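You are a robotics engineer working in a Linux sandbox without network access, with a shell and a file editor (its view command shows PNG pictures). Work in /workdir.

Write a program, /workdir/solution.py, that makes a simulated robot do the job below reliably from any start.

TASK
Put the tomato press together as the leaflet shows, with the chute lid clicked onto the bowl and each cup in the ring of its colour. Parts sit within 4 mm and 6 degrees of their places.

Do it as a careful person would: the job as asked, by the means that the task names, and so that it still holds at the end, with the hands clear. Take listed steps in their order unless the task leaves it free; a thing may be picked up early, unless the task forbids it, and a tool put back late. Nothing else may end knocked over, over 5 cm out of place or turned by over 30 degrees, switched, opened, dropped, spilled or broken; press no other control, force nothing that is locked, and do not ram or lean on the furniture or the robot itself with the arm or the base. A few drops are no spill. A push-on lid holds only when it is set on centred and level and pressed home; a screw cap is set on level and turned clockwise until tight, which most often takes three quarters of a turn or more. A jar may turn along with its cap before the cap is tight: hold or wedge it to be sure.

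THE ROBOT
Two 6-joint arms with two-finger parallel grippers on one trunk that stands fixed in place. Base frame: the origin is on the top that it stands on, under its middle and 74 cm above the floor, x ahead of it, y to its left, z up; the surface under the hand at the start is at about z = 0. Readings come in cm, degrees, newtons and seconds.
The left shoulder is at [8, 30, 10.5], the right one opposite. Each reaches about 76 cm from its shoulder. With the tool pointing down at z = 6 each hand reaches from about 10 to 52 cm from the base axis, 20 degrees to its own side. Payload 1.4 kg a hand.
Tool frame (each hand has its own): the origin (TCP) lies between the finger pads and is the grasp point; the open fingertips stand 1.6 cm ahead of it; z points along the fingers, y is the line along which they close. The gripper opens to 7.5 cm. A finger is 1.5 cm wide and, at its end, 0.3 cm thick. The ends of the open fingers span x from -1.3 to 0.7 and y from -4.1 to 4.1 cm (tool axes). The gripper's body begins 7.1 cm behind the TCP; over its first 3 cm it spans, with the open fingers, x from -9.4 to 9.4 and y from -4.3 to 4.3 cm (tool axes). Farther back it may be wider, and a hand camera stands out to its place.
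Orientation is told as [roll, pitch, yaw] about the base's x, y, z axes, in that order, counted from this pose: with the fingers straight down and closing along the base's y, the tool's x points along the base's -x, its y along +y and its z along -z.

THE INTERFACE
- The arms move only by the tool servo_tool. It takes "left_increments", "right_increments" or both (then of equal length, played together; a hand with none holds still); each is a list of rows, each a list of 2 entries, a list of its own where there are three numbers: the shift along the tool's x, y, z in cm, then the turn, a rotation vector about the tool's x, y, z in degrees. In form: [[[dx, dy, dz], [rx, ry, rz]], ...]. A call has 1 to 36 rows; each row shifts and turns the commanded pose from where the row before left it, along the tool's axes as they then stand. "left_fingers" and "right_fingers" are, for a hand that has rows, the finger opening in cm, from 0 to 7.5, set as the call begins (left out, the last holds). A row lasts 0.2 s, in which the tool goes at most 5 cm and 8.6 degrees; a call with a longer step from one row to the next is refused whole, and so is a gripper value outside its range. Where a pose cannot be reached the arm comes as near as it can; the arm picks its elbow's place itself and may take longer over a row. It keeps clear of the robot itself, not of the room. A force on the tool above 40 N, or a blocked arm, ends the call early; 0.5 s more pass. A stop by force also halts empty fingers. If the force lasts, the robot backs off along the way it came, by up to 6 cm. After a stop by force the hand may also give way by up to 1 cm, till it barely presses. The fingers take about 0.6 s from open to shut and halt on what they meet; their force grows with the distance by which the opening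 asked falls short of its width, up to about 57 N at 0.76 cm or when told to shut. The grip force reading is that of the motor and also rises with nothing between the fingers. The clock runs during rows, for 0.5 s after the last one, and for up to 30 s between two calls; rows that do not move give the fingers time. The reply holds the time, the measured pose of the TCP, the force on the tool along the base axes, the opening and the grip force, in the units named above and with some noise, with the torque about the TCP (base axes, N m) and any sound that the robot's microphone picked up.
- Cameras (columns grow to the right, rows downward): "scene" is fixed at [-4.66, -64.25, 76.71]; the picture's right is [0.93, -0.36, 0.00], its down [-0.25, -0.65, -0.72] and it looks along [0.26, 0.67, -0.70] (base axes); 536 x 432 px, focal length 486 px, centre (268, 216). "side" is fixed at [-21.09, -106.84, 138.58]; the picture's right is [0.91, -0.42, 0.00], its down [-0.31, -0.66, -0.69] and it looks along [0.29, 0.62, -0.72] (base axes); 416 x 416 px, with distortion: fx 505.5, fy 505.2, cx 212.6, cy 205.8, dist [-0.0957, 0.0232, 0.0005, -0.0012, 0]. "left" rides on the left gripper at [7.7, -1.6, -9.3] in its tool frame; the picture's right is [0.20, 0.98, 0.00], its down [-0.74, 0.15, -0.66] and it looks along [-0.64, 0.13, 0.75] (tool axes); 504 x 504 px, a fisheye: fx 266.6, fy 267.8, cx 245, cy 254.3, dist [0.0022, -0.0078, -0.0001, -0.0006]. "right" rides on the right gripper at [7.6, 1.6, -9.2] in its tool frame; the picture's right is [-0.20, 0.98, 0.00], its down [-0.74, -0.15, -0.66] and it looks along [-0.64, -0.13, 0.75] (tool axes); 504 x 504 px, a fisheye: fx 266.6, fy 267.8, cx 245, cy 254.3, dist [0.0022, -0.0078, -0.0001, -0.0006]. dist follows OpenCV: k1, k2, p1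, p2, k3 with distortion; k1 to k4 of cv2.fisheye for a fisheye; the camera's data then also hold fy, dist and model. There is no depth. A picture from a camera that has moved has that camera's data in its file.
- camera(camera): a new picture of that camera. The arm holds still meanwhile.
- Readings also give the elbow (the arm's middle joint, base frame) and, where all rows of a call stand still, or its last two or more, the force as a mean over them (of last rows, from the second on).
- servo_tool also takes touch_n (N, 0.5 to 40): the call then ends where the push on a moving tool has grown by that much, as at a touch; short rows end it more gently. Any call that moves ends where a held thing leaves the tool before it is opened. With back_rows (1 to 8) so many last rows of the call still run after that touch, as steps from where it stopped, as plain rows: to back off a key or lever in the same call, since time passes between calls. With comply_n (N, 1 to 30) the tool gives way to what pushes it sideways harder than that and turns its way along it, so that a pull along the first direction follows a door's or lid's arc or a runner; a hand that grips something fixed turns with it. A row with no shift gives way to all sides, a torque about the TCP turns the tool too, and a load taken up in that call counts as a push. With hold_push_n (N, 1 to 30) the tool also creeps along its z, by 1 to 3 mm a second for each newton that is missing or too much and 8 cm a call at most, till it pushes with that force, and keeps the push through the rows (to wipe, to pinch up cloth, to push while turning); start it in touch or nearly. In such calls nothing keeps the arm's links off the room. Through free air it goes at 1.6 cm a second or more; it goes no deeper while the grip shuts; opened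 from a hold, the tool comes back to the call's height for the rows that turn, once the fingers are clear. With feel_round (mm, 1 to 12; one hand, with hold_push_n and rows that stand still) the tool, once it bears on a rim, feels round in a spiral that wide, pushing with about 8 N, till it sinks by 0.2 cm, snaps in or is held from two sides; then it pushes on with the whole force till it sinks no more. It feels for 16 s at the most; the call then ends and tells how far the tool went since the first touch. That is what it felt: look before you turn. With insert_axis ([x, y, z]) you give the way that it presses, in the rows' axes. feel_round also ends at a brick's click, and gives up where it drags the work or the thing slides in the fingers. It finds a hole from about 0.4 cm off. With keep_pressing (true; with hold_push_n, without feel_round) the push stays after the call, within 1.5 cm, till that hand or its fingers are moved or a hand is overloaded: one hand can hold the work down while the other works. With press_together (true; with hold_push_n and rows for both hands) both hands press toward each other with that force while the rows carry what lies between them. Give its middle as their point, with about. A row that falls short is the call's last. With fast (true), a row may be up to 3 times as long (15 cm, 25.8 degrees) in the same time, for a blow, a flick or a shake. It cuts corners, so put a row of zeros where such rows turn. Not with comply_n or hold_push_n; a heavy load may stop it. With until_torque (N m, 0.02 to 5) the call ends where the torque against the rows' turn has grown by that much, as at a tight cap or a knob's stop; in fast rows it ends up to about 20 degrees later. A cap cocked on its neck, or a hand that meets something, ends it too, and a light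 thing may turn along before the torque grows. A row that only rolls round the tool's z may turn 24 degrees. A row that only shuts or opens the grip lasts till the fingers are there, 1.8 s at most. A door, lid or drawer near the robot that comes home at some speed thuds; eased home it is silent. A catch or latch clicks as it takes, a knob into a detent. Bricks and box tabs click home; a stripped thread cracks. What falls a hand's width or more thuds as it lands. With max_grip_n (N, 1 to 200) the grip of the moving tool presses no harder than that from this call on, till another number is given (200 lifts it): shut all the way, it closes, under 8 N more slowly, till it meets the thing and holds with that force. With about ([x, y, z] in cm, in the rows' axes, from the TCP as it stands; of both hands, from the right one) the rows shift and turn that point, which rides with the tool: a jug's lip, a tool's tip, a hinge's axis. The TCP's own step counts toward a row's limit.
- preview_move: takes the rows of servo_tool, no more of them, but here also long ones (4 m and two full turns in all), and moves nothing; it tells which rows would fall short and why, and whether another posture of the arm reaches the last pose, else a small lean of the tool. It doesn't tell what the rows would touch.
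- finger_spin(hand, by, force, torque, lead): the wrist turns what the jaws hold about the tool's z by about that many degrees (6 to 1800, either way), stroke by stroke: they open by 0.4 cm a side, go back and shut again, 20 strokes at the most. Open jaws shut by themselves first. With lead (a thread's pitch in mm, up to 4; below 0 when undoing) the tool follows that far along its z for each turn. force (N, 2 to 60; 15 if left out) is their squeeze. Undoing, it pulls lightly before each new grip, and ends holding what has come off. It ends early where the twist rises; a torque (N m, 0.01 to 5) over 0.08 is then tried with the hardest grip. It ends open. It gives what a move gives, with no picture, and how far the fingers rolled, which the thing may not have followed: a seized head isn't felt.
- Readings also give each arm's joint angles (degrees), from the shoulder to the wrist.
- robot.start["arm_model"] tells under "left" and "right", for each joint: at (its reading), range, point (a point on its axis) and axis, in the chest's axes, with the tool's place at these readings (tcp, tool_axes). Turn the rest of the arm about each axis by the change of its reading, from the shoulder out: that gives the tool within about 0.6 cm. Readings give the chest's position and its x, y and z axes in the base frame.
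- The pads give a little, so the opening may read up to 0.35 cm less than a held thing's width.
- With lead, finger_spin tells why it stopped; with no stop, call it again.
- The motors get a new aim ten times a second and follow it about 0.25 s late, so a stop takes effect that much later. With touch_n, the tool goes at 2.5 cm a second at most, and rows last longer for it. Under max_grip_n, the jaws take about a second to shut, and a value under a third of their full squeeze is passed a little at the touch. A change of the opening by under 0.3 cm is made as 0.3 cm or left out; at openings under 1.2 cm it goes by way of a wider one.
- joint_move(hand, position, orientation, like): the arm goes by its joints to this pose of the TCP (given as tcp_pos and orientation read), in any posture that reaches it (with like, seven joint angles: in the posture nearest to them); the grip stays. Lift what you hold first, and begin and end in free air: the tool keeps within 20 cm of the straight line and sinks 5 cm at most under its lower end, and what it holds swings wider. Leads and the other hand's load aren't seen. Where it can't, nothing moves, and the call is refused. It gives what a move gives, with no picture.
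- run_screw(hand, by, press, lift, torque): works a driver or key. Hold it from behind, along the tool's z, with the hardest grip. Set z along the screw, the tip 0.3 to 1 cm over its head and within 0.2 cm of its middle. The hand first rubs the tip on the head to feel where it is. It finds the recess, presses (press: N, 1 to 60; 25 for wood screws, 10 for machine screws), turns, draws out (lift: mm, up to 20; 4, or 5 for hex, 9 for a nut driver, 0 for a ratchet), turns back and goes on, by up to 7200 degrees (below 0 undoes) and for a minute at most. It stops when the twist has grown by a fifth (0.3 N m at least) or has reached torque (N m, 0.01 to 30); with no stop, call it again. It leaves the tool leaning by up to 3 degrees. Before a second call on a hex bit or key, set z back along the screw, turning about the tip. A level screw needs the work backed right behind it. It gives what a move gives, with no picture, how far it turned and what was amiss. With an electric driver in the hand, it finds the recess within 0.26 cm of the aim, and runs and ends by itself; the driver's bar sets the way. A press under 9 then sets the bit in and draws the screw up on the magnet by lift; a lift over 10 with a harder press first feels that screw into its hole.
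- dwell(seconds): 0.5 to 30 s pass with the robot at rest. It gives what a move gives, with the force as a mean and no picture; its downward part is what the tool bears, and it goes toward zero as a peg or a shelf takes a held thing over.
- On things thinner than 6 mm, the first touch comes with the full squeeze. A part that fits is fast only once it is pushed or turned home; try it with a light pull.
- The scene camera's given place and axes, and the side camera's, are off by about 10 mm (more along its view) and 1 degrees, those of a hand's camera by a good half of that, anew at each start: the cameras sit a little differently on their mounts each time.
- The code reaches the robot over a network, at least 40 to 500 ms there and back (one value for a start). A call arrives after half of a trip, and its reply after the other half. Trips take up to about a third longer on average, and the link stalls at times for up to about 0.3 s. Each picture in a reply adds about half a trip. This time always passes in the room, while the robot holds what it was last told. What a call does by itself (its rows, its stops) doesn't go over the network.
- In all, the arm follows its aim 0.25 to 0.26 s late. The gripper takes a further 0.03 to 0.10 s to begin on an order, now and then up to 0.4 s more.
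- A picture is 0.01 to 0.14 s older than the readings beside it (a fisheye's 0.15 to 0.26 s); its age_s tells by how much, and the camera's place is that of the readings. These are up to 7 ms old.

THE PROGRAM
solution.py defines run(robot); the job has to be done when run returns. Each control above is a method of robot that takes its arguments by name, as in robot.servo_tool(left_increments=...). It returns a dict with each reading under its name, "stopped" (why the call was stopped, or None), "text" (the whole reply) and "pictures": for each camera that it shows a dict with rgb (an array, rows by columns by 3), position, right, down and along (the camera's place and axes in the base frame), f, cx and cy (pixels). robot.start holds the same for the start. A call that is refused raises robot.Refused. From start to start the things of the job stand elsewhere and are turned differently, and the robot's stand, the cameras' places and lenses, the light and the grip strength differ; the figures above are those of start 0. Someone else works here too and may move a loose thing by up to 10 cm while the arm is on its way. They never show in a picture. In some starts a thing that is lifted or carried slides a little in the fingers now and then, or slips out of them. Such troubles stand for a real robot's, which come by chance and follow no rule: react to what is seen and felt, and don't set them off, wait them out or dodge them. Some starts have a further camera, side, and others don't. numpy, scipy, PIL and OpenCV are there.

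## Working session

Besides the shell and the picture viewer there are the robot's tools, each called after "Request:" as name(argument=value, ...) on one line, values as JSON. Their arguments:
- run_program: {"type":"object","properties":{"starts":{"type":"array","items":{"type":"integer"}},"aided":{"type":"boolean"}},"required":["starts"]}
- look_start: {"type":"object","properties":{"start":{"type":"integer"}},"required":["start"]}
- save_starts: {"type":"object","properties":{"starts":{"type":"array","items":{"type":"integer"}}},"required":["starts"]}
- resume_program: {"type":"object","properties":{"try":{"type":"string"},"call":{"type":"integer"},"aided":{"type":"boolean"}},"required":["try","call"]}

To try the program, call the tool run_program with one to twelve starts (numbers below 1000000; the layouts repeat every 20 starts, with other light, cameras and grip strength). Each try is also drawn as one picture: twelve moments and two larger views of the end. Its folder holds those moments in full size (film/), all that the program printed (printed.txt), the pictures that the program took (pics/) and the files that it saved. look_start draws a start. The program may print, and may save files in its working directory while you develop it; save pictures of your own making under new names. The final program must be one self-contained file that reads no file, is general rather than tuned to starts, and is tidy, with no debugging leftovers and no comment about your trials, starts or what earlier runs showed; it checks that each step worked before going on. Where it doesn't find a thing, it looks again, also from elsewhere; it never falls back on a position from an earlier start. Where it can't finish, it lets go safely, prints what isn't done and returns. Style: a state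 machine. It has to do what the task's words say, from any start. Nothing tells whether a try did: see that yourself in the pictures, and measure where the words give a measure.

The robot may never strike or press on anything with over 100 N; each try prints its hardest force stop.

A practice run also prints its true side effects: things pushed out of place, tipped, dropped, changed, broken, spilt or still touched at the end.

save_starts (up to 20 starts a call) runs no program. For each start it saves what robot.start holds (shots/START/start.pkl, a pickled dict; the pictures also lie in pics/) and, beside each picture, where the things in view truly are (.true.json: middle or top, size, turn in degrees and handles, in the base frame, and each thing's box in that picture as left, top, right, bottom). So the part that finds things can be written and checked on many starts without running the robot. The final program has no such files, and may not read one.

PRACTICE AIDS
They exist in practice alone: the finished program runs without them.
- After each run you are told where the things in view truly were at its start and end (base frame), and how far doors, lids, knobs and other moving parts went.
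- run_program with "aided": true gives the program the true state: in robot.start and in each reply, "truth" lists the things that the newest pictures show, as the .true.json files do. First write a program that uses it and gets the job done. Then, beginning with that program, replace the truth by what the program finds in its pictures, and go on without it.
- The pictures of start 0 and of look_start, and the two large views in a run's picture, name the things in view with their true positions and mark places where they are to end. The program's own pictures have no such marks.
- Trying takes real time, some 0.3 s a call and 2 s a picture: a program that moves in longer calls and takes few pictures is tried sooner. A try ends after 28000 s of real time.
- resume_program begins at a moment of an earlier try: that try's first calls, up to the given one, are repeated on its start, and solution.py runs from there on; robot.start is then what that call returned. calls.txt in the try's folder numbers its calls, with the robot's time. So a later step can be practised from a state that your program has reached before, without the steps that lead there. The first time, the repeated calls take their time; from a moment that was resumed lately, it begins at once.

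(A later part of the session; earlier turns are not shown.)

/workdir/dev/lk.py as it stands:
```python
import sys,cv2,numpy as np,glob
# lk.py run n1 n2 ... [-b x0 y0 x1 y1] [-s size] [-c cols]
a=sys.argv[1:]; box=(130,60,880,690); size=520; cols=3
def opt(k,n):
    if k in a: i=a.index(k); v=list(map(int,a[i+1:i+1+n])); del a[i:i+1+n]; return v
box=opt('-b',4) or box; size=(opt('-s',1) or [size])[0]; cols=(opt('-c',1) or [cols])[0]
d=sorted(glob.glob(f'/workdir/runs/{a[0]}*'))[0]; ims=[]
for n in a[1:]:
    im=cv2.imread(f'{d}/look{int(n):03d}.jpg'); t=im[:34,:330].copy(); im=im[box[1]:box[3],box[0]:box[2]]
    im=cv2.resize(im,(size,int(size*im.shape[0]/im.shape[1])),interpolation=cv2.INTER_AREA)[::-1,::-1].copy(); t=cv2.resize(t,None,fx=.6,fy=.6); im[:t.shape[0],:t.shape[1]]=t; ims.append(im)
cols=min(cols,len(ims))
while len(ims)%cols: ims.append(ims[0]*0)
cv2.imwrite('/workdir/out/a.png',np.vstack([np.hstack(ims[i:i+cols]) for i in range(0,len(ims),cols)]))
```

```bash
cd /workdir; cat src/g_scene.py; cat dev/drop.py dev/harness.py dev/off.py dev/t25.py dev/t30.py
```

```text
# ---------------------------------------------------------------- finding and following the things

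#        name: shape, order, colour (mean and spread of brightness, red over green, yellow over blue)
LOOKS = {
    "green cup": (cup_shape, 0, ((3.8, -0.6, 0.28), (0.5, 0.2, 0.12))),
    "red cup": (cup_shape, 0, ((3.7, 1.2, 0.72), (0.6, 0.35, 0.25))),
    "base": (base_shape, 1, ((4.75, 0.03, 0.13), (0.4, 0.04, 0.04))),
    "bowl": (bowl_shape, 1, ((4.4, -0.07, -0.035), (0.3, 0.04, 0.04))),
    "funnel": (funnel_shape, 0, ((4.1, 0.95, 0.57), (0.4, 0.27, 0.18))),
    "lid": (lid_shape, 0, ((4.7, -0.045, -0.025), (0.3, 0.04, 0.04))),
    "sieve": (sieve_shape, 0, ((4.25, -0.04, 0.01), (0.45, 0.06, 0.05))),
    "cage": (cage_shape, 6, ((4.75, 0.03, 0.13), (0.35, 0.05, 0.04))),
    "pusher": (pusher_shape, 0, ((3.5, -0.03, -0.01), (0.3, 0.07, 0.05))),
    "auger": (auger_shape, 2, ((3.85, 0.31, 0.45), (0.35, 0.08, 0.16))),
    "seal": (seal_shape, 0, ((4.0, -0.48, -0.66), (0.45, 0.12, 0.16))),
    "green tray": (tray_shape, 2, ((4.4, -0.18, 0.045), (0.3, 0.04, 0.04))),
    "white tray": (tray_shape, 2, ((4.9, 0.04, 0.06), (0.35, 0.04, 0.04))),
}
TRAYS = ("green tray", "white tray")
TABLE = np.stack(np.meshgrid(np.arange(-4, 60, 0.6), np.arange(-85, 85, 0.6)), -1).reshape(-1, 2)
MAST = [Lathe([(0, 0), (5.2, 0), (5.2, 5), (0, 5)], drawn=False),
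        Lathe([(0, 0), (3, 0), (3, 90), (0, 90)], pose(rot_y(-12), (0, 0, 4)), drawn=False)]
STANDING = sigmas(0.7, 0.7, 0.2, 0.15, 0.15, 5)
FALLEN = sigmas(0.7, 0.7, 0.6, 7, 7, 7)
NUDGED = sigmas(1.2, 1.2, 0.05, 0.1, 0.1, 8)
SLID = sigmas(0.5, 0.5, 0.6, 7, 7, 7)
GOOD_FIT, FAIR_FIT, NO_FIT, LEAST_EDGES, GOOD_COLOUR = 0.6, 0.5, 0.3, 14, 0.55


def visible(view, points, blockers):
    """Those of the points, in the camera's axes, that the picture shows."""
    points = points[view.usable[view.index(view.project(points))] > 0]
    for solids, at in blockers:
        points = points[first_hit(solids, at, np.zeros(3), points) > 1]
    return points


def colour_share(view, thing, M, blockers):
    """How well the colour goes with the thing where it would show at pose M, and what share of it would."""
    step = len(thing.points) // 200 + 1
    points, normals = apply(M, thing.points[::step]), thing.normals[::step] @ M[:3, :3].T
    points = (points + 0.05 * normals)[(unit(-points) * normals).sum(1) > 0.2]
    points = points[first_hit(thing.shape, M, np.zeros(3), points) > 1]
    shown = visible(view, points, blockers)
    likeness = view.likeness(thing.colour)[view.index(view.project(shown))]
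    return likeness.sum() / max(len(shown), 1), len(shown) / max(len(points), 1)


class Hunt:
    """A search of the whole table, in one picture, for a thing that stands upright on it."""

    def __init__(self, view, camera, thing, blockers):
        self.view, self.thing, self.eye, self.to_camera = view, thing, camera[:3, 3], inv(camera)
        self.rng, self.outlines = np.random.default_rng(0), {}
        self.free = view.usable.copy()
        for solid in blockers[0][0]:
            corners = view.project(apply(blockers[0][1], solid.points))
            cv2.fillConvexPoly(self.free, cv2.convexHull(corners.astype(np.int32)), 0)
        self.likeness = view.likeness(thing.colour) * self.free

    def bearing(self, places):
        return np.degrees(np.arctan2(self.eye[1] - places[:, 1], self.eye[0] - places[:, 0]))

    def pixels(self, places, points):
        """Where these points of the thing would show, for each of its places (x, y, turn)."""
        M = spin(2, places[:, 2])
        M[:, :2, 3], M[:, 2, 3] = places[:, :2], self.thing.stands_at
        M = (self.to_camera @ M).astype(np.float32)
        return self.view.project(points.astype(np.float32) @ M[:, :3, :3].swapaxes(1, 2) + M[:, None, :3, 3])

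    def colour(self, places, count):
        points = self.thing.points[np.linspace(0, len(self.thing.points) - 1, count).astype(int)]
        at = self.view.index(self.pixels(places, points))
        return self.likeness[at].sum(1) / np.maximum(self.free[at].sum(1), 0.5 * count)

    def outline(self, far, bearing):
        """Edge points, and points just beyond them, as they show from that far and that side."""
        if (far, bearing) not in self.outlines:
            eye = rot_z(bearing) @ [far, 0, self.eye[2]]
            p, t, n, there, _ = all_edges(self.thing.shape, eye)
            k = np.flatnonzero(there)
            k = k[::len(k) // 250 + 1]
            k = k[first_hit(self.thing.shape, np.eye(4), eye, p[k] + 0.04 * n[k] - eye) > 1]
            k = k[np.linspace(0, len(k) - 1, 70).astype(int)]
            self.outlines[far, bearing] = np.stack([p[k], p[k] + 0.05 * t[k]])
        return self.outlines[far, bearing]

    def edges(self, places, level):
        far = 8 * np.rint(norm(places[:, :2] - self.eye[:2], axis=1) / 8) + 0.1
        bearing = 30 * np.rint((self.bearing(places) - places[:, 2]) % (360 / (self.thing.order or 360)) / 30)
        keys, which = np.unique(np.c_[far, bearing], axis=0, return_inverse=True)
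        value = np.zeros(len(places))
        for k, key in enumerate(keys):
            at, beyond = (self.pixels(places[which == k], p) for p in self.outline(*key))
            index = self.view.index(at)
            seen = self.view.edge_maps()[level][(bin_of((beyond - at)[..., ::-1] * [-1, 1]), *index)]
            value[which == k] = (seen * self.free[index]).sum(1) / np.maximum(self.free[index].sum(1), 45)
        return value * BLURS[level]

    def turned(self, places):
        """The places with their turns brought into one period; a round thing faces the eye."""
        order, bearing = self.thing.order, self.bearing(places)
        places[:, 2] = bearing - ((bearing - places[:, 2]) % (360 / order) if order else 0)
        return places

    def best_places(self, allowed, count):
        places = self.turned(np.c_[allowed, self.rng.uniform(0, 360, len(allowed))])
        places = np.repeat(places[self.colour(places, 12) > 0.25], 8 if self.thing.order == 1 else 1, 0)
        places[:, 2] = self.rng.uniform(0, 360, len(places))
        places = self.turned(places[self.rng.permutation(len(places))[:4000]])
        lever = np.array([1, 1, math.radians(self.thing.radius) if self.thing.order else 0])
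        for level, step in ((0, 0.1 * self.thing.radius), (0, 0.05 * self.thing.radius), (1, 0.2), (1, 0)):
            if not len(places):
                return []
            value = self.edges(places, level) + 0.5 * self.colour(places, 40)
            order, kept = np.argsort(-value)[:500], []
            while len(order) and len(kept) < (24 if step > 0.2 else 8 if step else count):
                kept.append(places[order[0]])
                order = order[norm((places[order] - kept[-1]) * lever, axis=1) > max(2 * step, 1.0)]
            places = np.array(kept)
            if step:
                more = np.repeat(places, 50, 0) + self.rng.normal(size=(50 * len(kept), 3)) * step / (lever + 1e-9)
                places = self.turned(np.r_[places, more])
        return [pose(rot_z(a), (x, y, self.thing.stands_at)) for x, y, a in places]


class Scene:
    """All that the hands' cameras have told of the things."""

    def __init__(self, belief):
        self.belief = belief
        self.things = {name: Thing(name, shape(), colour, order) for name, (shape, order, colour) in LOOKS.items()}
        self.base, self.red_side = self.things["base"], 0.0

    def known(self):
        return [thing for thing in self.things.values() if thing.pose is not None]

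    def put(self, thing, holder, world, spread):
        """The thing now rides with this holder, at that pose within that covariance."""
        thing.holder, thing.pose = holder, world if holder is None else inv(holder.world) @ world
        thing.solids, thing.astray = thing.shape, False
        self.belief.reset(thing, spread)

    def loose(self, thing):
        """Whether it stands free on the table or in a ring, so that someone may move it."""
        return thing.name not in TRAYS and (thing.holder is None or thing.holder is self.base and thing.pose[2, 3] < 2)

    def astray(self):
        return [thing for thing in self.things.values() if thing.astray and self.loose(thing)]

    def doubt(self, thing, spread):
        self.belief.fade(self.belief.rows[thing], 1.0, spread)

    def blockers(self, arm, thing):
        to_camera = inv(arm.camera)
        return [(finger_shape(round(arm.width, 1)), inv(arm.mount))] + [
            (other.solids, to_camera @ other.world) for other in self.known() if other is not thing]

    @staticmethod
    def sight(arm, world):
        """A pose in the camera's axes, and the terms of the error that the arm adds to it."""
        M = inv(arm.camera) @ world
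        return M, [(member, -J) for member, J in arm.terms(world)] + arm.mount_terms(M)

    def colour_shows(self, arm, view, thing, M):
        return colour_share(view, thing, M, self.blockers(arm, thing))[0] > GOOD_COLOUR

    def fit_fingers(self, arm, view):
        M = inv(arm.mount)
        terms = arm.mount_terms(M)
        fit = locate(view, finger_shape(round(arm.width, 2)), M, self.belief.spread(terms), tries=5)
        if fit.score > GOOD_FIT:
            self.belief.learn(terms, M, fit)

    def follow(self, arm, view, thing, unsure=False):
        """Fits a known thing to a picture: True if it is there, False if not, None if the picture can't tell.

        If unsure, the thing may have moved a little since it was last seen."""
        (M, terms), blockers = self.sight(arm, thing.world), self.blockers(arm, thing)
        terms += thing.terms(thing.world)
        spread = self.belief.spread(terms) + FIT_FLOOR
        turns = (-24, -16, -8, 8, 16, 24) if thing.features and spread[5, 5] > 7 ** 2 else ()
        fit = locate(view, thing.solids, M, spread, blockers, turns=turns)
        if unsure and fit.score < 0.7:
            doubt = SLID if thing.holder else thing.about_middle(NUDGED, thing.world[:3, :3])
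            doubt = doubt + SLID * (thing.holder is None and tilt_of(thing.world) > 4)
            moved = locate(view, thing.solids, M, spread + doubt, blockers, tries=5)
            if moved.score > max(fit.score + 0.08, FAIR_FIT) and moved.count > LEAST_EDGES:
                self.doubt(thing, doubt)
                fit = moved
        depth = np.r_[unit(inv(M)[:3, 3]), 0, 0, 0] * (0 if thing.solids is thing.shape else 0.3)
        return self.accept(arm, view, thing, fit, thing.floor + np.outer(depth, depth))

    def accept(self, arm, view, thing, fit, floor):
        """Takes a fit in if it is good enough; edges alone aren't, for a thing that is astray."""
        if fit.count < LEAST_EDGES:
            return None
        if fit.score < FAIR_FIT or thing.astray and not self.colour_shows(arm, view, thing, fit.pose):
            thing.astray |= fit.count > 2 * LEAST_EDGES and (fit.score < NO_FIT or thing is self.base)
            return False
        thing.astray = False
        M, terms = self.sight(arm, thing.world)
        self.belief.learn(terms + thing.terms(thing.world), M, fit, floor)
        if thing is self.base:
            self.read_rings(arm, view)
        else:
            self.find_turn(arm, view, thing)
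        return True

    def find(self, arm, view, thing, within=np.inf, fallen=False):
        """Looks for a thing all over the table, or that near its last place; tells whether it was found.

        One that may have fallen is also sought aslant, and on its side."""
        places = self.open_places(thing, 0.5 if fallen else 0.8)
        if within < np.inf:
            places = places[norm(places - thing.world[:2, 3], axis=1) < within]
        standing = STANDING * (1 if thing.small else np.diag([1, 1, 0.01, 1, 1, 1]))
        upright = Hunt(view, arm.camera, thing, self.blockers(arm, thing)).best_places(places, 3)
        guesses = [(world, standing, 0.04, ()) for world in upright]
        if fallen and thing.small:
            guesses += [(world, thing.about_middle(FALLEN, world[:3, :3]), 0, ()) for world in upright]
            for tilt in thing.lying_tilts():
                rest = thing.resting(rot_y(tilt))
                lying = Thing(thing.name, transformed(thing.shape, rest), thing.colour, 1)
                turns = np.arange(0, 360 / thing.order, 15)[1:] if thing.features else ()
                for world in Hunt(view, arm.camera, lying, self.blockers(arm, thing)).best_places(places, 2):
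                    guesses.append((world @ rest, thing.about_middle(FALLEN, rest[:3, :3]), 0, turns))
        best, stands = (0, None), (thing.pose, thing.holder)
        for world, spread, bonus, turns in guesses:
            thing.pose, thing.holder = world, None
            (M, terms), blockers = self.sight(arm, world), self.blockers(arm, thing)
            fit = locate(view, thing.shape, M, self.belief.spread(terms) + spread, blockers,
                         swarm=600 if bonus else 2500, turns=turns)
            colour, share = colour_share(view, thing, fit.pose, blockers)
            enough = (fit.score - NO_FIT) * fit.count > (9 if share > 0.6 else 55)
            if enough and fit.score > GOOD_FIT and colour > GOOD_COLOUR:
                best = max(best, (fit.score + 0.3 * colour + bonus, (fit, world, spread)), key=lambda pair: pair[0])
        thing.pose, thing.holder = stands
        if best[1] is None:
            return False
        fit, world, spread = best[1]
        self.put(thing, None, world, spread)
        thing.turn_proof = 0
        return self.accept(arm, view, thing, fit, thing.floor + sigmas(0, 0, 0, 0, 0, 5))

    def open_places(self, thing, apart):
        """The places on the table that are apart from the other things by this share of both feet."""
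        places = TABLE[norm(TABLE, axis=1) > 4 + thing.foot]
        for other in self.known():
            if other is not thing and other.holder is None and (other.name in TRAYS) == (thing.name in TRAYS):
                away = norm(places - apply(other.pose, other.middle)[:2], axis=1)
                places = places[away > apart * (thing.foot + other.foot)]
        return places

    def find_turn(self, arm, view, thing):
        """Tries every turn of a nearly round thing about its axis, unless an earlier picture has settled it."""
        if not thing.features or thing.turn_proof > 6 or thing.holder is not None:
            return
        M = inv(arm.camera) @ thing.world
        blockers = self.blockers(arm, thing) + [(thing.body, M)]
        turns, merits = np.arange(0, 360 / thing.order, 3), []
        for turn in turns:
            o = Outline(view, thing.features, M @ pose(rot_z(turn)), blockers)
            merits.append((view.agreement(o.pixels, o.normals, 1.5) - 0.35) @ o.weight if len(o.ids) else 0)
        merits, best = np.array(merits), turns[np.argmax(merits)]
        proof = merits.max() - merits[np.abs(wrap((turns - best) * thing.order)) > 25].max()
        if proof > thing.turn_proof:
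            thing.turn_proof = proof
            self.belief.turn(thing, wrap(best * thing.order) / thing.order, 3)

    def read_rings(self, arm, view):
        """Gathers on which side of the base the red ring lies: it is the redder one."""
        circle = Lathe.revolve([[3.7, 0.05]], np.linspace(0, 2 * np.pi, 40))
        for side in (-1, 1):
            points = apply(inv(arm.camera) @ self.base.world, circle + RING * [side, 1, 1])
            points = visible(view, points, self.blockers(arm, None))
            self.red_side += side * view.tints[view.index(view.project(points))][:, 1].sum()
# dev: lets a part go early in its carry
RNG=np.random.default_rng(int(abs(time.time()*1000))%10**6)
_fol=Arm.follow
def follow(s,postures,*a,**k):
    if ST.get('drop') and ST['state']=='carry':
        h=ST.pop('drop'); P=np.array(postures); z=forward(s.side,P)[:,2,3]-forward(s.side,s.q)[2,3]
        n=max(int(np.argmax(z>min(h,z.max()-.5))),2)
        _fol(s,P[:n]); _fol(s,P[n:n+3],fingers=min(s.width+2.5,7.5)); log('DROPPED from',round(z[n]+2,1))
        s.command([s.aim]*4,0.0 if ST['dropped']!='seal' else 4.0)
        raise Stopped('the held thing left the tool')
    return _fol(s,postures,*a,**k)
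Arm.follow=follow
_grasp=Job.grasp; ONCE=set()
def grasp(j):
    r=_grasp(j)
    if r.__name__=='carry' and j.step.part not in ONCE and j.step.part in CFG.get('drop',[j.step.part]) and RNG.random()<CFG.get('chance',1):
        ST['drop']=RNG.uniform(2,11); ST['dropped']=j.step.part
    ONCE.add(j.step.part)
    return r
Job.grasp=grasp
if CFG.get('stat'):
    _ls=leaflet_steps
    def leaflet_steps(side):
        S=_ls(side); Z={'base':0,'bowl':9.9,'lid':15.3}
        return [dataclasses.replace(s,host='base',seat=shift(0,0,Z[s.host])@s.seat) for s in S]
    def recover(j):
        p=j.part; a=j.arm; n=NAMES[p.name]; x,y=p.world[:2,3]; a.weight=0
        j.scene.put(p,None,pose(None,(x,y,.3)),STANDING); ST['state']='stat'
        j.go(tucked(a.q[0])); p.pose=None; ST['truth'].pop(n,None); j.look(reach=60); t=ST['truth'].get(n)
        ST['state']='stat'; d=dump(j); d['truth']=t; d['part']=p.name; d['near']=(x,y); pickle.dump(d,open(f'fell_{p.name.replace(" ","")}.pkl','wb'))
        f=j.scene.find(a,j.view,p)
        builtins.print(p.name,t and (round(math.hypot(t['centre'][0]-x,t['centre'][1]-y)),t['tilt'],t['foot_top_z'][0]),f,end='; ')
        j.todo.pop(0); j.setbacks=0; j.shunned=[]
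        return j.choose
    Job.recover=recover
    Job.setback=lambda j,w,s:(log('!!',w),s)[1]
    def give_up(j): j.todo.pop(0); return j.choose
    Job.give_up=give_up
# dev harness: logs, overlays, state dumps, resume
import sys; sys.path.insert(0,'/workdir/dev')
for _f in ('/workdir/dev/lib.py',): exec(open(_f).read())
from sv import NAMES,tpose
import builtins,traceback
cv2.setNumThreads(1)
CFG=json.load(open('/workdir/dev/cfg.json'))
TM={}; LOG=open('log.txt','w'); TILES=[]; ST={'calls':0,'looks':0,'state':'','truth':{},'reply':None}
def log(*a): builtins.print(*a,file=LOG,flush=True)
def print(*a,**k):
    builtins.print(*a,**k)
    if not k: log('!!',*a)
def f2(v): return ' '.join(f'{x:.2f}' for x in np.ravel(v))
class Proxy:
    def __init__(s,r): s._r=r; s.start=r.start; s.Refused=r.Refused
    def __getattr__(s,k):
        f=getattr(s._r,k)
        def g(**kw):
            ST['calls']+=1; t0=time.time(); r=f(**kw); TM[k]=TM.get(k,0)+time.time()-t0; TM['n'+k]=TM.get('n'+k,0)+1; TM['rows']=TM.get('rows',0)+sum(len(v) for a,v in kw.items() if 'incre' in a)
            if k!='camera': ST['reply']=r
            if r.get('truth'):
                T=r['truth']; T=T['things'] if isinstance(T,dict) else T
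                ST['truth']={**{n:t for n,t in ST['truth'].items() if 'base' in n},**{t['name']:t for t in T}}
            odd=[l for l in r['text'].split('\n') if l and not l.startswith(('left_','right_','t:','chest','head','left joints allow','right joints allow','truth','taken'))]
            if odd and k!='camera': log('    ##',k,{a:b for a,b in kw.items() if 'incre' not in a and a not in('like','position','orientation')},' | '.join(odd)[:400])
            return r
        return g
def wrapm(cls,name,after):
    f=getattr(cls,name)
    def g(s,*a,**k):
        r=f(s,*a,**k); after(s,r,*a,**k); return r
    g.__name__=name; setattr(cls,name,g)
def after_follow(s,r,postures,free=True,push=0,**k):
    e=(forward(s.side,s.q)-forward(s.side,postures[-1]))[:3,3]; R=ST['reply']
    log(f'    move#{ST["calls"]} {s.name[0]} n{len(postures)} err {f2(e)} dq {np.abs(s.q-postures[-1]).max():.1f} F {R[s.name+"_force"]} w {s.width}'+('' if free else f' push {push}'))
    builtins.print(json.dumps(dict(c=ST['calls'],arm=s.name,free=free,push=push,n=len(postures),causes=ST.pop('causes',None),short=(postures[-1]-s.q).tolist(),lag=(inverse(s.side,s.aim)-s.q).tolist(),est=s.lag.tolist(),q=s.q.tolist(),held=ST.get('held'),at=list(s.weight_at),F=R[s.name+'_force'],T=R[s.name+'_ft_torque'])),file=LAGS,flush=True)
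wrapm(Arm,'follow',after_follow)
wrapm(Arm,'learn_lag',lambda s,r,causes,*a: ST.update(causes=causes.tolist())); LAGS=open('lags.jsonl','w')
wrapm(Scene,'put',lambda s,r,t,h,*a: ST.update(held=t.name if isinstance(h,Arm) else None if ST.get('held')==t.name else ST.get('held')))
wrapm(Arm,'set_fingers',lambda s,r,*a,**k: log(f'    fingers {a[0]:.2f} -> {s.width} {ST["reply"][s.name+"_grasp_force"]}'))
_accept=Scene.accept; FITS=[]
def accept(s,arm,view,thing,f,floor):
    M=inv(arm.camera)@thing.world; r=_accept(s,arm,view,thing,f,floor)
    if r is not None: FITS.append((thing,r,f,gap(M,f.pose),s.blockers(arm,thing)))
    return r
Scene.accept=accept
wrapm(Scene,'find',lambda s,r,arm,view,thing,*a,**k: ST['state']!='survey' and log('    find',thing.name,k or '',r,f2(thing.world[:3,3])+f' tilt {tilt_of(thing.world):.0f}' if r else ''))
def after_look(j,r,watched=None,*a,**k):
    ST['looks']+=1; arm=j.arm
    log(f'  look{ST["looks"]}#{ST["calls"]} {arm.name[0]}',r,'; '.join(f"{t.name} {f.score:.2f}/{f.count:.0f} d{np.linalg.norm(g[:3]):.2f} a{np.linalg.norm(g[3:5]):.1f}"+('' if ok else ' MISS') for t,ok,f,g,b in FITS))
    if j.todo and j.plan and j.part.pose is not None:
        O=j.off_seat(j.step); off=f'off seat {f2(O[:3,3])} tilt {tilt_of(O):.1f} yaw {heading(O[:,0]):.1f}'
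        if j.holding: log('     inhand',f2(gap(inv(j.plan.grip),j.part.pose)),'|',off)
        elif j.part.holder is not None: log('     '+off)
        T=ST['truth']; n=NAMES[j.part.name]
        if n in T and NAMES['base'] in T:
            t=T[n]; B=tpose('base',T[NAMES['base']]); E=inv(j.scene.base.world)@j.part.world; log('     truth',f2(apply(inv(B),t['centre'])),t['foot_top_z'],'tilt',t['tilt'],'yaw',round(wrap(t['yaw']-T[NAMES['base']]['yaw']),1),'| est',f2(apply(E,[0,-.45*(j.part.name=='bowl'),t['size'][2]/2])),f'yaw {heading(E[:,0]):.0f}')
    im=np.ascontiguousarray(cv2.resize((255*(j.view.rgb[:,:,::-1]/255.)**.75).astype(np.uint8),None,fx=2,fy=2,interpolation=cv2.INTER_CUBIC))
    for t,ok,f,g,b in FITS:
        for u in Outline(j.view,t.solids,f.pose,b,300).pixels: cv2.circle(im,tuple(np.rint((2*u+.5)*8).astype(int)),8,((255,0,255) if t is watched else (0,255,255)) if ok else (0,0,255),-1,cv2.LINE_AA,3)
    cv2.putText(im,f'{ST["looks"]} {j.step.part if j.todo else ""} {ST["state"]}',(5,25),0,.8,(0,255,255),2)
    cv2.imwrite(f'look{ST["looks"]:03d}.jpg',im,[1,85]); FITS.clear()
wrapm(Job,'look',after_look)
def dump(j):
    b=j.scene.belief; nm=lambda h:None if h is None else h.name
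    return dict(cov=b.cov,rows={m.name:r for m,r in b.rows.items()},calls=ST['calls'],looks=ST['looks'],red=j.scene.red_side,
        steps={k:[(s.part,s.seat,s.period) if s.aside else s.part for s in getattr(j,k)] for k in('todo','done')},
        arms={n:{k:v for k,v in vars(a).items() if k not in('robot','belief')} for n,a in j.arms.items()},arm=j.arm.name,
        things={n:(t.pose,nm(t.holder),t.turn_proof,[s.frame for s in t.solids],t.astray) for n,t in j.scene.things.items()},
        job={k:v for k,v in vars(j).items() if k not in('robot','scene','arms','arm','view','plan','todo','done','undone')},view=j.view and j.view.lens,
        plan=j.plan and {**vars(j.plan),'arm':j.plan.arm.name,'hold':vars(j.plan.hold)},state=ST['state'])
def load(j,d):
    b=j.scene.belief; M={**j.arms,**j.scene.things,None:None}
    b.cov=d['cov']; b.rows={M[n]:r for n,r in d['rows'].items()}; ST['calls']=d['calls']; ST['looks']=d['looks']; j.scene.red_side=d['red']
    for n,a in d['arms'].items(): vars(j.arms[n]).update(a)
    for n,(p,h,tp,fr,*ast) in d['things'].items():
        t=M[n]; t.pose,t.holder,t.turn_proof=p,M[h],tp; t.astray=bool(ast and ast[0])
    S={s.part:s for s in leaflet_steps(math.copysign(1,d['red']))}
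    for k,v in d['steps'].items(): setattr(j,k,[S[s] if isinstance(s,str) else S[s[0]].set_aside(j.scene.base,j.scene.base.world@s[1],s[2]) for s in v])
    vars(j).update(d['job']); j.arm=M[d['arm']]
    if d['view'] is not None: j.view=View({**d['view'],'rgb':cv2.imdecode(d['view']['rgb'],1) if d['view']['rgb'].ndim<3 else d['view']['rgb']})
    if d['plan']: j.plan=Plan(**{**d['plan'],'arm':M[d['plan']['arm']],'hold':Hold(**d['plan']['hold'])})
_src=open('/workdir/src/j_job.py').read(); import re
STATES=sorted(set(re.findall(r'def (\w+)\(self\):',_src[_src.index('# The states'):])))
def wraps(n):
    f=getattr(Job,n)
    def g(j):
        ST['state']=n; d=dump(j)
        if d['view'] is not None: d['view']={**d['view'],'rgb':cv2.imencode('.jpg',j.view.rgb,[1,97 if n in('seek','lost') else 30])[1]}
        pickle.dump(d,open(f'state{ST["calls"]:03d}_{n}.pkl','wb'))
        log(f'{n} #{ST["calls"]}',(j.step.part+' aside'*j.step.aside) if j.todo else '',f'{time.time()-T0:.0f}s')
        if n=='choose' and j.todo and j.step.part==CFG.get('until'): return None
        r=f(j)
        if n=='begin': FITS.clear(); log('  missing',[t.name for t in j.scene.things.values() if t.pose is None],'red',round(j.scene.red_side))
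        if n in('choose','reach','carry') and j.plan: p=j.plan; log(f'  plan {p.arm.name} tilt {tilt_of(p.grip@pose(TOOL_DOWN)):.0f} drop {p.drop} cost {p.cost:.1f}')
        return r
    g.__name__=n; setattr(Job,n,g)
for _n in STATES: wraps(_n)
T0=time.time()
if CFG.get('extra'): exec(open(CFG['extra']).read())
def run(robot):
    global T0; T0=time.time()
    r=Proxy(robot)
    try:
        if CFG.get('resume'):
            d=pickle.load(open(CFG['resume'],'rb')); r.start=start(0); j=Job(r); load(j,d); j.run(getattr(j,d['state']))
        else:
            j=Job(r); j.run(j.rise)
    except Exception: log('!! CRASH',traceback.format_exc()); raise
    log('end',f'{time.time()-T0:.0f}s',{k:round(v) for k,v in TM.items()},'cpu',round(time.process_time()))
# offline: load a dumped state
import os,sys; os.makedirs('/tmp/off',exist_ok=True); _cwd=os.getcwd(); os.chdir('/tmp/off')
exec(open('/workdir/dev/harness.py').read()); os.chdir(_cwd)
class Fake:
    def __init__(s): s.start=start(0)
def job(run,name):
    d=pickle.load(open(sorted(glob.glob(f"/workdir/runs/{run}*/state{name}*"),key=len)[0],'rb')); j=Job(Fake()); load(j,d); return j
def pic(run,n):
    f=glob.glob(f'/workdir/runs/{run}*/pics/{n:03d}_*.png')[0]; d=json.load(open(f[:-4]+'.json')); d['rgb']=cv2.imread(f)[:,:,::-1]; return d
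def shot(run,call):
    d=min(glob.glob(f"/workdir/runs/{run}*"),key=len); cams=[int(l.split()[0]) for l in open(d+'/calls.txt') if 'camera' in l]
    fs=[f for f in sorted(glob.glob(d+'/pics/*.png')) if not os.path.basename(f).startswith('000')]
    f=fs[len(fs)-len(cams)+cams.index(call)]; p=json.load(open(f[:-4]+'.json')); p['rgb']=cv2.imread(f)[:,:,::-1]; return p
def relook(j,run,call):
    p=shot(run,call); a=j.arm; a.q=inverse(a.side,camera_pose(p)@inv(a.drawn_mount)); a.loosen(); j.view=View(p); return j.view
from off import *
def tell(run,name):
    j=job(run,name); t0=time.time(); r=j.choose()
    if r.__name__=='relay': r=j.relay()
    print(run,r.__name__,j.plan and (j.plan.arm.name,j.plan.hold.lip,round(tilt_of(j.plan.grip@pose(TOOL_DOWN))),j.plan.drop,round(j.plan.cost,1)),j.step.aside and (seat_of(j.scene,j.step)[:3,3].round(1),round(tilt_of(seat_of(j.scene,j.step)))),round(time.time()-t0))
tell('021_start12','142_choose'); tell('021_start0','307_choose'); tell('021_start3','342_choose')
import glob,re,numpy as np,sys
for f in sorted(sum([glob.glob(f'/workdir/runs/{r}*/log.txt') for r in sys.argv[1:]],[])):
    st=part=''; last=None; out=[]; n=0
    for l in open(f):
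        m=re.match(r'(\w+) #\d+ ?(.*) \d+s',l)
        if m:
            st,part=m[1],m[2]
            if st=='grasp': last=np.zeros(6); n+=1
            if st=='lost': out.append(f'LOST {part}')
        m=re.search(r'inhand (.*) \|',l)
        if m:
            v=np.array(m[1].split(),float); d=v-last; last=v
            if np.linalg.norm(d[:3])>(0.45 if st=='grasp' else 0.22) or np.linalg.norm(d[3:5])>(7 if st=='grasp' else 3): out.append(f'{part}/{st} {d[:3].round(2).tolist()} {d[3:].round().tolist()}')
    print(f.split('/')[-2],n,'; '.join(out)[:420])
```

```bash
cd /workdir; ls runs | tail -30; grep -n -E "^(choose|reach|grasp|lost|seek|relay|carry)|!!|inhand|truth|find" runs/024_start40/log.txt | sed -n 30,100p | cut -c1-170
```

```text
022_start26
022_start27
022_start28
022_start29
022_start30
022_start31
022_start32
022_start33
022_start34
022_start35
022_start36
022_start37
023_start0
023_start10
023_start12
023_start14
023_start5
023_start8
024_start38
024_start39
024_start40
024_start41
024_start42
024_start43
024_start44
024_start45
024_start48
024_start52
024_start53
024_start56
113:grasp #64 bowl 354s
116:     truth -37.13 3.61 3.50 [0.4, 6.6] tilt 0 yaw 0.0 | est -37.08 3.23 3.53 yaw 1
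122:     inhand -0.02 -0.17 0.17 -0.92 -0.64 -1.32 | off seat -37.08 3.51 -7.66 tilt 1.3 yaw -0.4
123:     truth -37.14 3.51 5.30 [2.0, 8.7] tilt 2 yaw -2.0 | est -37.13 3.11 5.35 yaw -0
124:carry #71 bowl 374s
127:     inhand -0.01 -0.17 0.18 -0.87 -0.68 -1.43 | off seat -0.08 -0.07 7.36 tilt 0.7 yaw -0.1
128:     truth -0.12 -0.49 20.50 [17.2, 23.7] tilt 1 yaw -1.0 | est -0.11 -0.54 20.36 yaw -0
134:     inhand -0.01 -0.17 0.18 -0.84 -0.68 -1.41 | off seat -0.07 -0.02 2.83 tilt 0.3 yaw 0.0
135:     truth -0.02 -0.39 15.90 [12.7, 19.1] tilt 0 yaw -1.0 | est -0.08 -0.48 15.83 yaw 0
146:     truth -0.01 -0.29 13.10 [10.0, 16.2] tilt 0 yaw -1.0 | est -0.04 -0.44 13.09 yaw -1
147:choose #82 seal 421s
149:reach #82 seal 422s
152:     truth -20.04 -11.42 1.00 [0.4, 1.6] tilt 0 yaw 0.0 | est -19.96 -11.62 1.01 yaw -88
154:grasp #84 seal 435s
157:     truth -20.04 -11.42 1.00 [0.4, 1.6] tilt 0 yaw 0.0 | est -19.93 -11.62 1.00 yaw -88
163:     inhand -0.01 -0.11 -0.03 -2.31 0.83 0.32 | off seat -19.91 -11.53 -8.18 tilt 2.6 yaw -87.5
164:     truth -19.93 -11.33 2.80 [2.1, 3.4] tilt 1 yaw -2.0 | est -19.89 -11.53 2.82 yaw -87
165:carry #91 seal 457s
169:     inhand -0.01 -0.11 -0.03 -2.31 0.83 0.32 | off seat 0.25 -0.13 6.87 tilt 0.4 yaw -19.9
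170:     truth -12.45 -6.14 2.00 [-0.3, 4.4] tilt 41 yaw 33.0 | est 0.25 -0.13 17.87 yaw -20
172:lost #93 seal 475s
173:!! seal: it left the fingers over its seat
180:     truth -12.45 -6.14 2.00 [-0.3, 4.4] tilt 41 yaw 33.0 | est -0.00 0.00 11.00 yaw -20
184:     truth -12.45 -6.14 2.00 [-0.3, 4.4] tilt 41 yaw 33.0 | est 0.00 -0.00 11.00 yaw -20
185:!! seal: it isn't to be seen on its seat
186:seek #98 seal 489s
187:    find seal {'fallen': True} False 
190:     truth -12.45 -6.14 2.00 [-0.3, 4.4] tilt 41 yaw 33.0 | est -0.03 0.01 11.02 yaw -20
191:    find seal {'fallen': True} True 29.77 20.07 0.92 tilt 25
192:choose #100 seal 499s
194:reach #100 seal 500s
197:     truth -12.45 -6.14 2.00 [-0.3, 4.4] tilt 41 yaw 33.0 | est -12.43 -6.30 1.99 yaw -102
199:grasp #102 seal 512s
202:     truth -12.45 -6.14 2.00 [-0.3, 4.4] tilt 41 yaw 33.0 | est -12.40 -6.31 1.99 yaw -102
209:     inhand -0.15 -0.33 -1.20 5.08 38.56 2.10 | off seat -12.70 -6.02 -8.52 tilt 38.1 yaw -100.6
210:     truth -12.46 -6.24 2.00 [-0.4, 4.5] tilt 44 yaw 31.0 | est -12.84 -6.36 2.35 yaw -101
211:lost #110 seal 535s
213:    find seal  False 
215:     truth -12.46 -6.24 2.00 [-0.4, 4.5] tilt 44 yaw 31.0 | est -12.71 -6.01 0.92 yaw -103
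216:!! seal: it isn't in the fingers
217:seek #112 seal 541s
218:    find seal {'fallen': True} False 
221:     truth -12.46 -6.24 2.00 [-0.4, 4.5] tilt 44 yaw 31.0 | est -12.71 -6.01 0.93 yaw -103
222:    find seal {'fallen': True} True 29.72 19.98 0.94 tilt 23
223:choose #114 seal 555s
225:reach #114 seal 556s
228:     truth -12.46 -6.24 2.00 [-0.4, 4.5] tilt 44 yaw 31.0 | est -12.28 -6.37 1.92 yaw -112
230:grasp #116 seal 570s
233:     truth -12.46 -6.24 2.00 [-0.4, 4.5] tilt 44 yaw 31.0 | est -12.30 -6.38 1.95 yaw -112
239:     inhand -0.20 -0.43 -1.18 -2.79 41.72 -1.49 | off seat -12.71 -6.06 -8.46 tilt 41.2 yaw -116.8
240:     truth -12.46 -6.24 2.10 [-0.5, 4.6] tilt 47 yaw 29.0 | est -12.85 -6.43 2.40 yaw -117
241:lost #123 seal 588s
243:    find seal  False 
245:     truth -12.46 -6.24 2.10 [-0.5, 4.6] tilt 46 yaw 30.0 | est -12.72 -6.06 0.93 yaw -115
246:!! seal: it isn't in the fingers
247:seek #125 seal 597s
248:    find seal {'fallen': True} False 
251:     truth -12.46 -6.24 2.10 [-0.5, 4.6] tilt 46 yaw 30.0 | est -12.72 -6.06 0.93 yaw -115
252:    find seal {'fallen': True} True 29.66 19.99 1.05 tilt 21
253:choose #127 seal 609s
255:reach #127 seal 609s
258:     truth -12.46 -6.24 2.10 [-0.5, 4.6] tilt 46 yaw 30.0 | est -12.31 -6.40 1.96 yaw -115
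260:grasp #129 seal 619s
263:     truth -12.46 -6.24 2.10 [-0.5, 4.6] tilt 46 yaw 30.0 | est -12.32 -6.40 1.98 yaw -115
269:     inhand 0.01 -0.41 -0.98 -3.28 40.23 -1.39 | off seat -12.70 -6.03 -8.49 tilt 40.3 yaw -118.3
270:     truth -12.46 -6.24 2.10 [-0.5, 4.6] tilt 46 yaw 30.0 | est -12.83 -6.39 2.37 yaw -118
271:lost #136 seal 633s
273:    find seal  False 
275:     truth -12.46 -6.24 2.10 [-0.5, 4.6] tilt 46 yaw 30.0 | est -12.70 -6.03 0.93 yaw -116
276:!! seal: it isn't in the fingers
277:seek #138 seal 638s
```

```bash
cd /workdir; cat src/b_shapes.py | sed -n 1,60p; cat src/d_parts.py; cat dev/ed.py
```

```text
# ---------------------------------------------------------------- solids and their visible edges

EDGE_STEP = 0.35
CREASE = math.cos(math.radians(35))


class Lathe:
    """A solid of revolution; its (r, z) profile runs anticlockwise and is closed."""

    def __init__(self, profile, frame=None, soft=(), hard=(), drawn=True):
        self.frame = np.eye(4) if frame is None else frame
        self.drawn = drawn
        self.a = np.array(profile, float)
        self.b = np.roll(self.a, -1, 0)
        along = unit(self.b - self.a)
        self.normal = np.c_[along[:, 1], -along[:, 0]]
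        before = np.roll(self.normal, 1, 0)
        sharp = (before * self.normal).sum(1) < CREASE
        sharp[list(soft)], sharp[list(hard)] = False, True
        convex = before[:, 0] * self.normal[:, 1] - before[:, 1] * self.normal[:, 0] > 0
        counts = [int(2 * np.pi * r / EDGE_STEP) + 8 if r > 0 else 0 for r in self.a[:, 0]]
        k = np.repeat(np.arange(len(counts)), counts)
        t = np.concatenate([np.arange(n) * 2 * np.pi / max(n, 1) for n in counts])
        self.rim_points, self.rim_tangents = self.revolve(self.a[k], t), self.revolve([[1, 0]], t + np.pi / 2)
        self.rim_faces = self.revolve(before[k], t), self.revolve(self.normal[k], t)
        self.rim_sharp, self.rim_convex = sharp[k], convex[k]
        lengths = norm(self.b - self.a, axis=1)
        counts = [int(d / EDGE_STEP) + 1 if n[0] > 0.05 else 0 for d, n in zip(lengths, self.normal)]
        k = np.repeat(np.arange(len(counts)), counts)
        s = np.concatenate([(np.arange(n) + 0.5) / max(n, 1) for n in counts])[:, None]
        self.side = (1 - s) * self.a[k] + s * self.b[k]
        self.side_normal, self.side_along = self.normal[k], along[k]
        low, high = self.a[:, 1].min(), self.a[:, 1].max()
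        self.middle = np.array([0, 0, (low + high) / 2])
        self.reach = math.hypot(self.a[:, 0].max(), (high - low) / 2)

    @staticmethod
    def revolve(rz, t):
        rz = np.asarray(rz, float)
        return np.c_[rz[:, 0] * np.cos(t), rz[:, 0] * np.sin(t), rz[:, 1] * np.ones_like(t)]

    def edges(self, eye):
        """Points, tangents, outward normals, which are edges, and which of those are outlines."""
        to_eye = eye - self.rim_points
        f0, f1 = ((n * to_eye).sum(1) > 0 for n in self.rim_faces)
        outline = (f0 != f1) & self.rim_convex
        out = [(self.rim_points, self.rim_tangents, unit(self.rim_faces[0] + self.rim_faces[1]),
                outline | (f0 & f1 & self.rim_sharp), outline)]
        n, p = self.side_normal, self.side
        c = (p[:, 0] - n[:, 1] * (eye[2] - p[:, 1]) / n[:, 0]) / (math.hypot(eye[0], eye[1]) + 1e-9)
        for sign in (-1, 1):
            t = math.atan2(eye[1], eye[0]) + sign * np.arccos(np.clip(c, -1, 1))
            there = np.abs(c) < 1
            out.append((self.revolve(p, t), self.revolve(self.side_along, t), self.revolve(n, t), there, there))
        return [np.concatenate(x) for x in zip(*out)]

    def hit(self, eye, d):
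        """Least t at which the rays eye + t d meet the solid."""
        keep = (self.a[:, 0] > 0) | (self.b[:, 0] > 0)
        a, b, n = self.a[keep], self.b[keep], self.normal[keep]
# ---------------------------------------------------------------- the things of the job
# Each has its origin in the middle of its foot. The base has its own on the shaft's axis, y toward the posts.

RING = np.array([5.77, -9.43, 1.26])


def base_shape():
    housing = [(0, 1.26), (6.49, 1.26), (5.92, 8.86), (5.55, 9.9), (1.38, 9.9), (1.38, 11.5), (1.18, 11.72),
               (0.63, 11.72), (0.63, 14.34), (0.27, 15.0), (0, 15.0)]
    solids = [Lathe(housing, soft=(2, 5, 6)),
              prism([(x, y - 3.0) for x, y in rounded(10.55, 11.05, 3.14, 4)], (0.45, 1.26))]
    for s in (-1, 1):
        solids += [disc(r, pose(None, RING * [s, 1, 1])) for r in (3.9, 3.49, 3.23)]
        solids.append(box((0.74 * s, 1.69 * s), (5.93, 7.59), (9.92, 11.68)))
    return solids + [box((-1.7, 1.7), (5.5, 7.6), (1.26, 9.9), drawn=False)]


def cup_shape():
    return [Lathe([(0, 0), (2.88, 0), (3.03, 0.15), (3.36, 7.0), (3.16, 7.0), (2.86, 0.33), (0, 0.33)], soft=(1, 2))]


def bowl_shape():
    wall = [(1.46, 0), (5.27, 0), (5.5, 0.23), (5.5, 6.2), (5.15, 6.2), (5.15, 0.5), (1.46, 0.5)]
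    spouts = [Lathe([(0, 0), (0.66, 0), (0.66, 3.73), (0, 3.73)],
                    pose(rot_z(a)) @ pose(rot_y(100.3), (5.4, 0, 1.75)), soft=(1,)) for a in (-122, -58)]
    return [Lathe(wall, soft=(1, 2)), *spouts, box((-0.55, 0.55), (5.45, 7.2), (0.2, 1.5))]


def seal_shape():
    return [Lathe([(1.45, 0), (2.22, 0), (2.2, 0.8), (1.99, 1.15), (1.45, 1.15)], soft=(2,))]


def cage_shape():
    rings = [Lathe([(4.58, 5.56), (4.97, 5.56), (4.97, 6.38), (4.58, 6.38)]),
             Lathe([(3.97, 0), (5.07, 0), (5.07, 0.47), (3.97, 0.47)])]
    return rings + [box((4.56, 4.89), (-0.38, 0.38), (0.47, 5.56), pose(rot_z(a))) for a in range(0, 360, 60)]


def sieve_shape():
    return [Lathe([(2.47, 0), (3.08, 0), (3.08, 0.42), (3.41, 0.42), (4.38, 6.65), (4.43, 6.65), (4.43, 7.6),
                   (4.01, 7.6), (4.01, 6.65), (3.08, 0.43), (2.47, 0.43)], soft=(4, 5))]


def auger_shape():
    core = [(0, 0), (2.55, 0), (2.55, 2.89), (1.68, 4.62), (0.76, 4.99), (0.76, 7.27), (0.63, 7.4), (0, 7.4)]
    flights = [Rib(helix([(2.57, 0.46), (2.57, 3.16), (2.01, 4.22)], a, a + 468), 0.285) for a in (0, 180)]
    return [Lathe(core, soft=(2, 5)), *flights]


def lid_shape():
    return [Lathe([(5.53, 0), (5.8, 0), (5.78, 3.03), (5.46, 3.45), (2.43, 3.45), (2.43, 8.5), (2.03, 8.5),
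                   (2.03, 3.1), (5.53, 2.8)], hard=(2, 3))]


def funnel_shape():
    return [Lathe([(2.55, 0), (2.85, 0), (2.85, 1.33), (5.38, 3.6), (4.98, 3.6), (2.81, 1.58), (2.12, 1.58),
                   (2.12, 1.28), (2.55, 1.28)])]


def pusher_shape():
    return [Lathe([(0, 0), (1.62, 0), (1.92, 0.3), (1.92, 4.59), (2.53, 4.59), (2.53, 4.99), (1.28, 4.99),
                   (1.28, 7.66), (1.04, 7.9), (0, 7.9)], soft=(1, 2, 7, 8))]


def tray_shape():
    outer, inner = rounded(15.5, 15.0, 1.6, 1), rounded(15.05, 14.55, 1.3, 1)
    rim = [prism([outer[k - 1], outer[k], inner[k], inner[k - 1]], (0.2, 1.2)) for k in range(len(outer))]
    return rim + [box((-14.6, 14.6), (-14.1, 14.1), (0, 0.3), drawn=False)]


@functools.lru_cache(64)
def finger_shape(width):
    """The gripper in tool axes at this opening; only the fingers' long edges and tips are drawn."""
    solids = [box((-9, 0.1), (-4.6, 4.6), (-20, -6.3), drawn=False)]
    for s in (-1, 1):
        tip, kink, knee = ([(x, s * (width / 2 + y), z) for x in xs for y in ys] for xs, ys, z in FINGER)
        for piece in (Hull(tip + kink), Hull(kink + knee)):
            piece.keep_edges((np.abs(piece.tangents[:, 2]) > 0.1) | (piece.points[:, 2] > 1))
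            solids.append(piece)
        solids.append(box((-6, 0.7), (s * (width / 2 + 0.2), s * (width / 2 + 2.3)), (-7.5, -4.86), drawn=False))
    return solids


FINGER = (((0.48, -0.74), (0, 0.25), 1.6), ((0.65, -3.12), (0.07, 0.64), -1.25), ((0.7, -6.0), (0.23, 2.09), -4.85))
def sub(p,*pairs):
    p='/workdir/'+p; s=open(p).read()
    for a,b in zip(pairs[::2],pairs[1::2]):
        assert s.count(a)==1,(p,a,s.count(a)); s=s.replace(a,b)
    open(p,'w').write(s)
def cut(p,a,b,new):
    p='/workdir/'+p; s=open(p).read(); assert s.count(a)==1,(a,s.count(a)); i=s.index(a); k=s.index(b,i) if b else len(s); open(p,'w').write(s[:i]+new+s[k:])
```

```bash
cd /workdir; python dev/lk.py 024_start40 $(grep -n -E "look[0-9]+#(102|103|104|105|110) " runs/024_start40/log.txt | sed -E 's/.*look([0-9]+)#.*/\1/' | tr '\n' ' ') -s 500 -c 3; grep -E "look[0-9]+#(10[0-9]|110) " runs/024_start40/log.txt | cut -c1-100
```

```text
  look25#100 l None green cup 0.70/77 d0.12 a0.1; red cup 0.76/63 d0.07 a0.2; base 0.70/216 d0.08 a0
  look26#102 l True seal 0.73/69 d0.62 a25.5; seal 0.79/104 d0.64 a14.7; green cup 0.85/70 d0.20 a0.
  look27#104 l True seal 0.78/104 d0.16 a0.5; green cup 0.87/68 d0.05 a0.3; red cup 0.68/47 d0.11 a0
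  look28#110 l True seal 0.70/106 d1.51 a3.2; green cup 0.82/64 d0.08 a0.1; red cup 0.68/36 d0.03 a0
```

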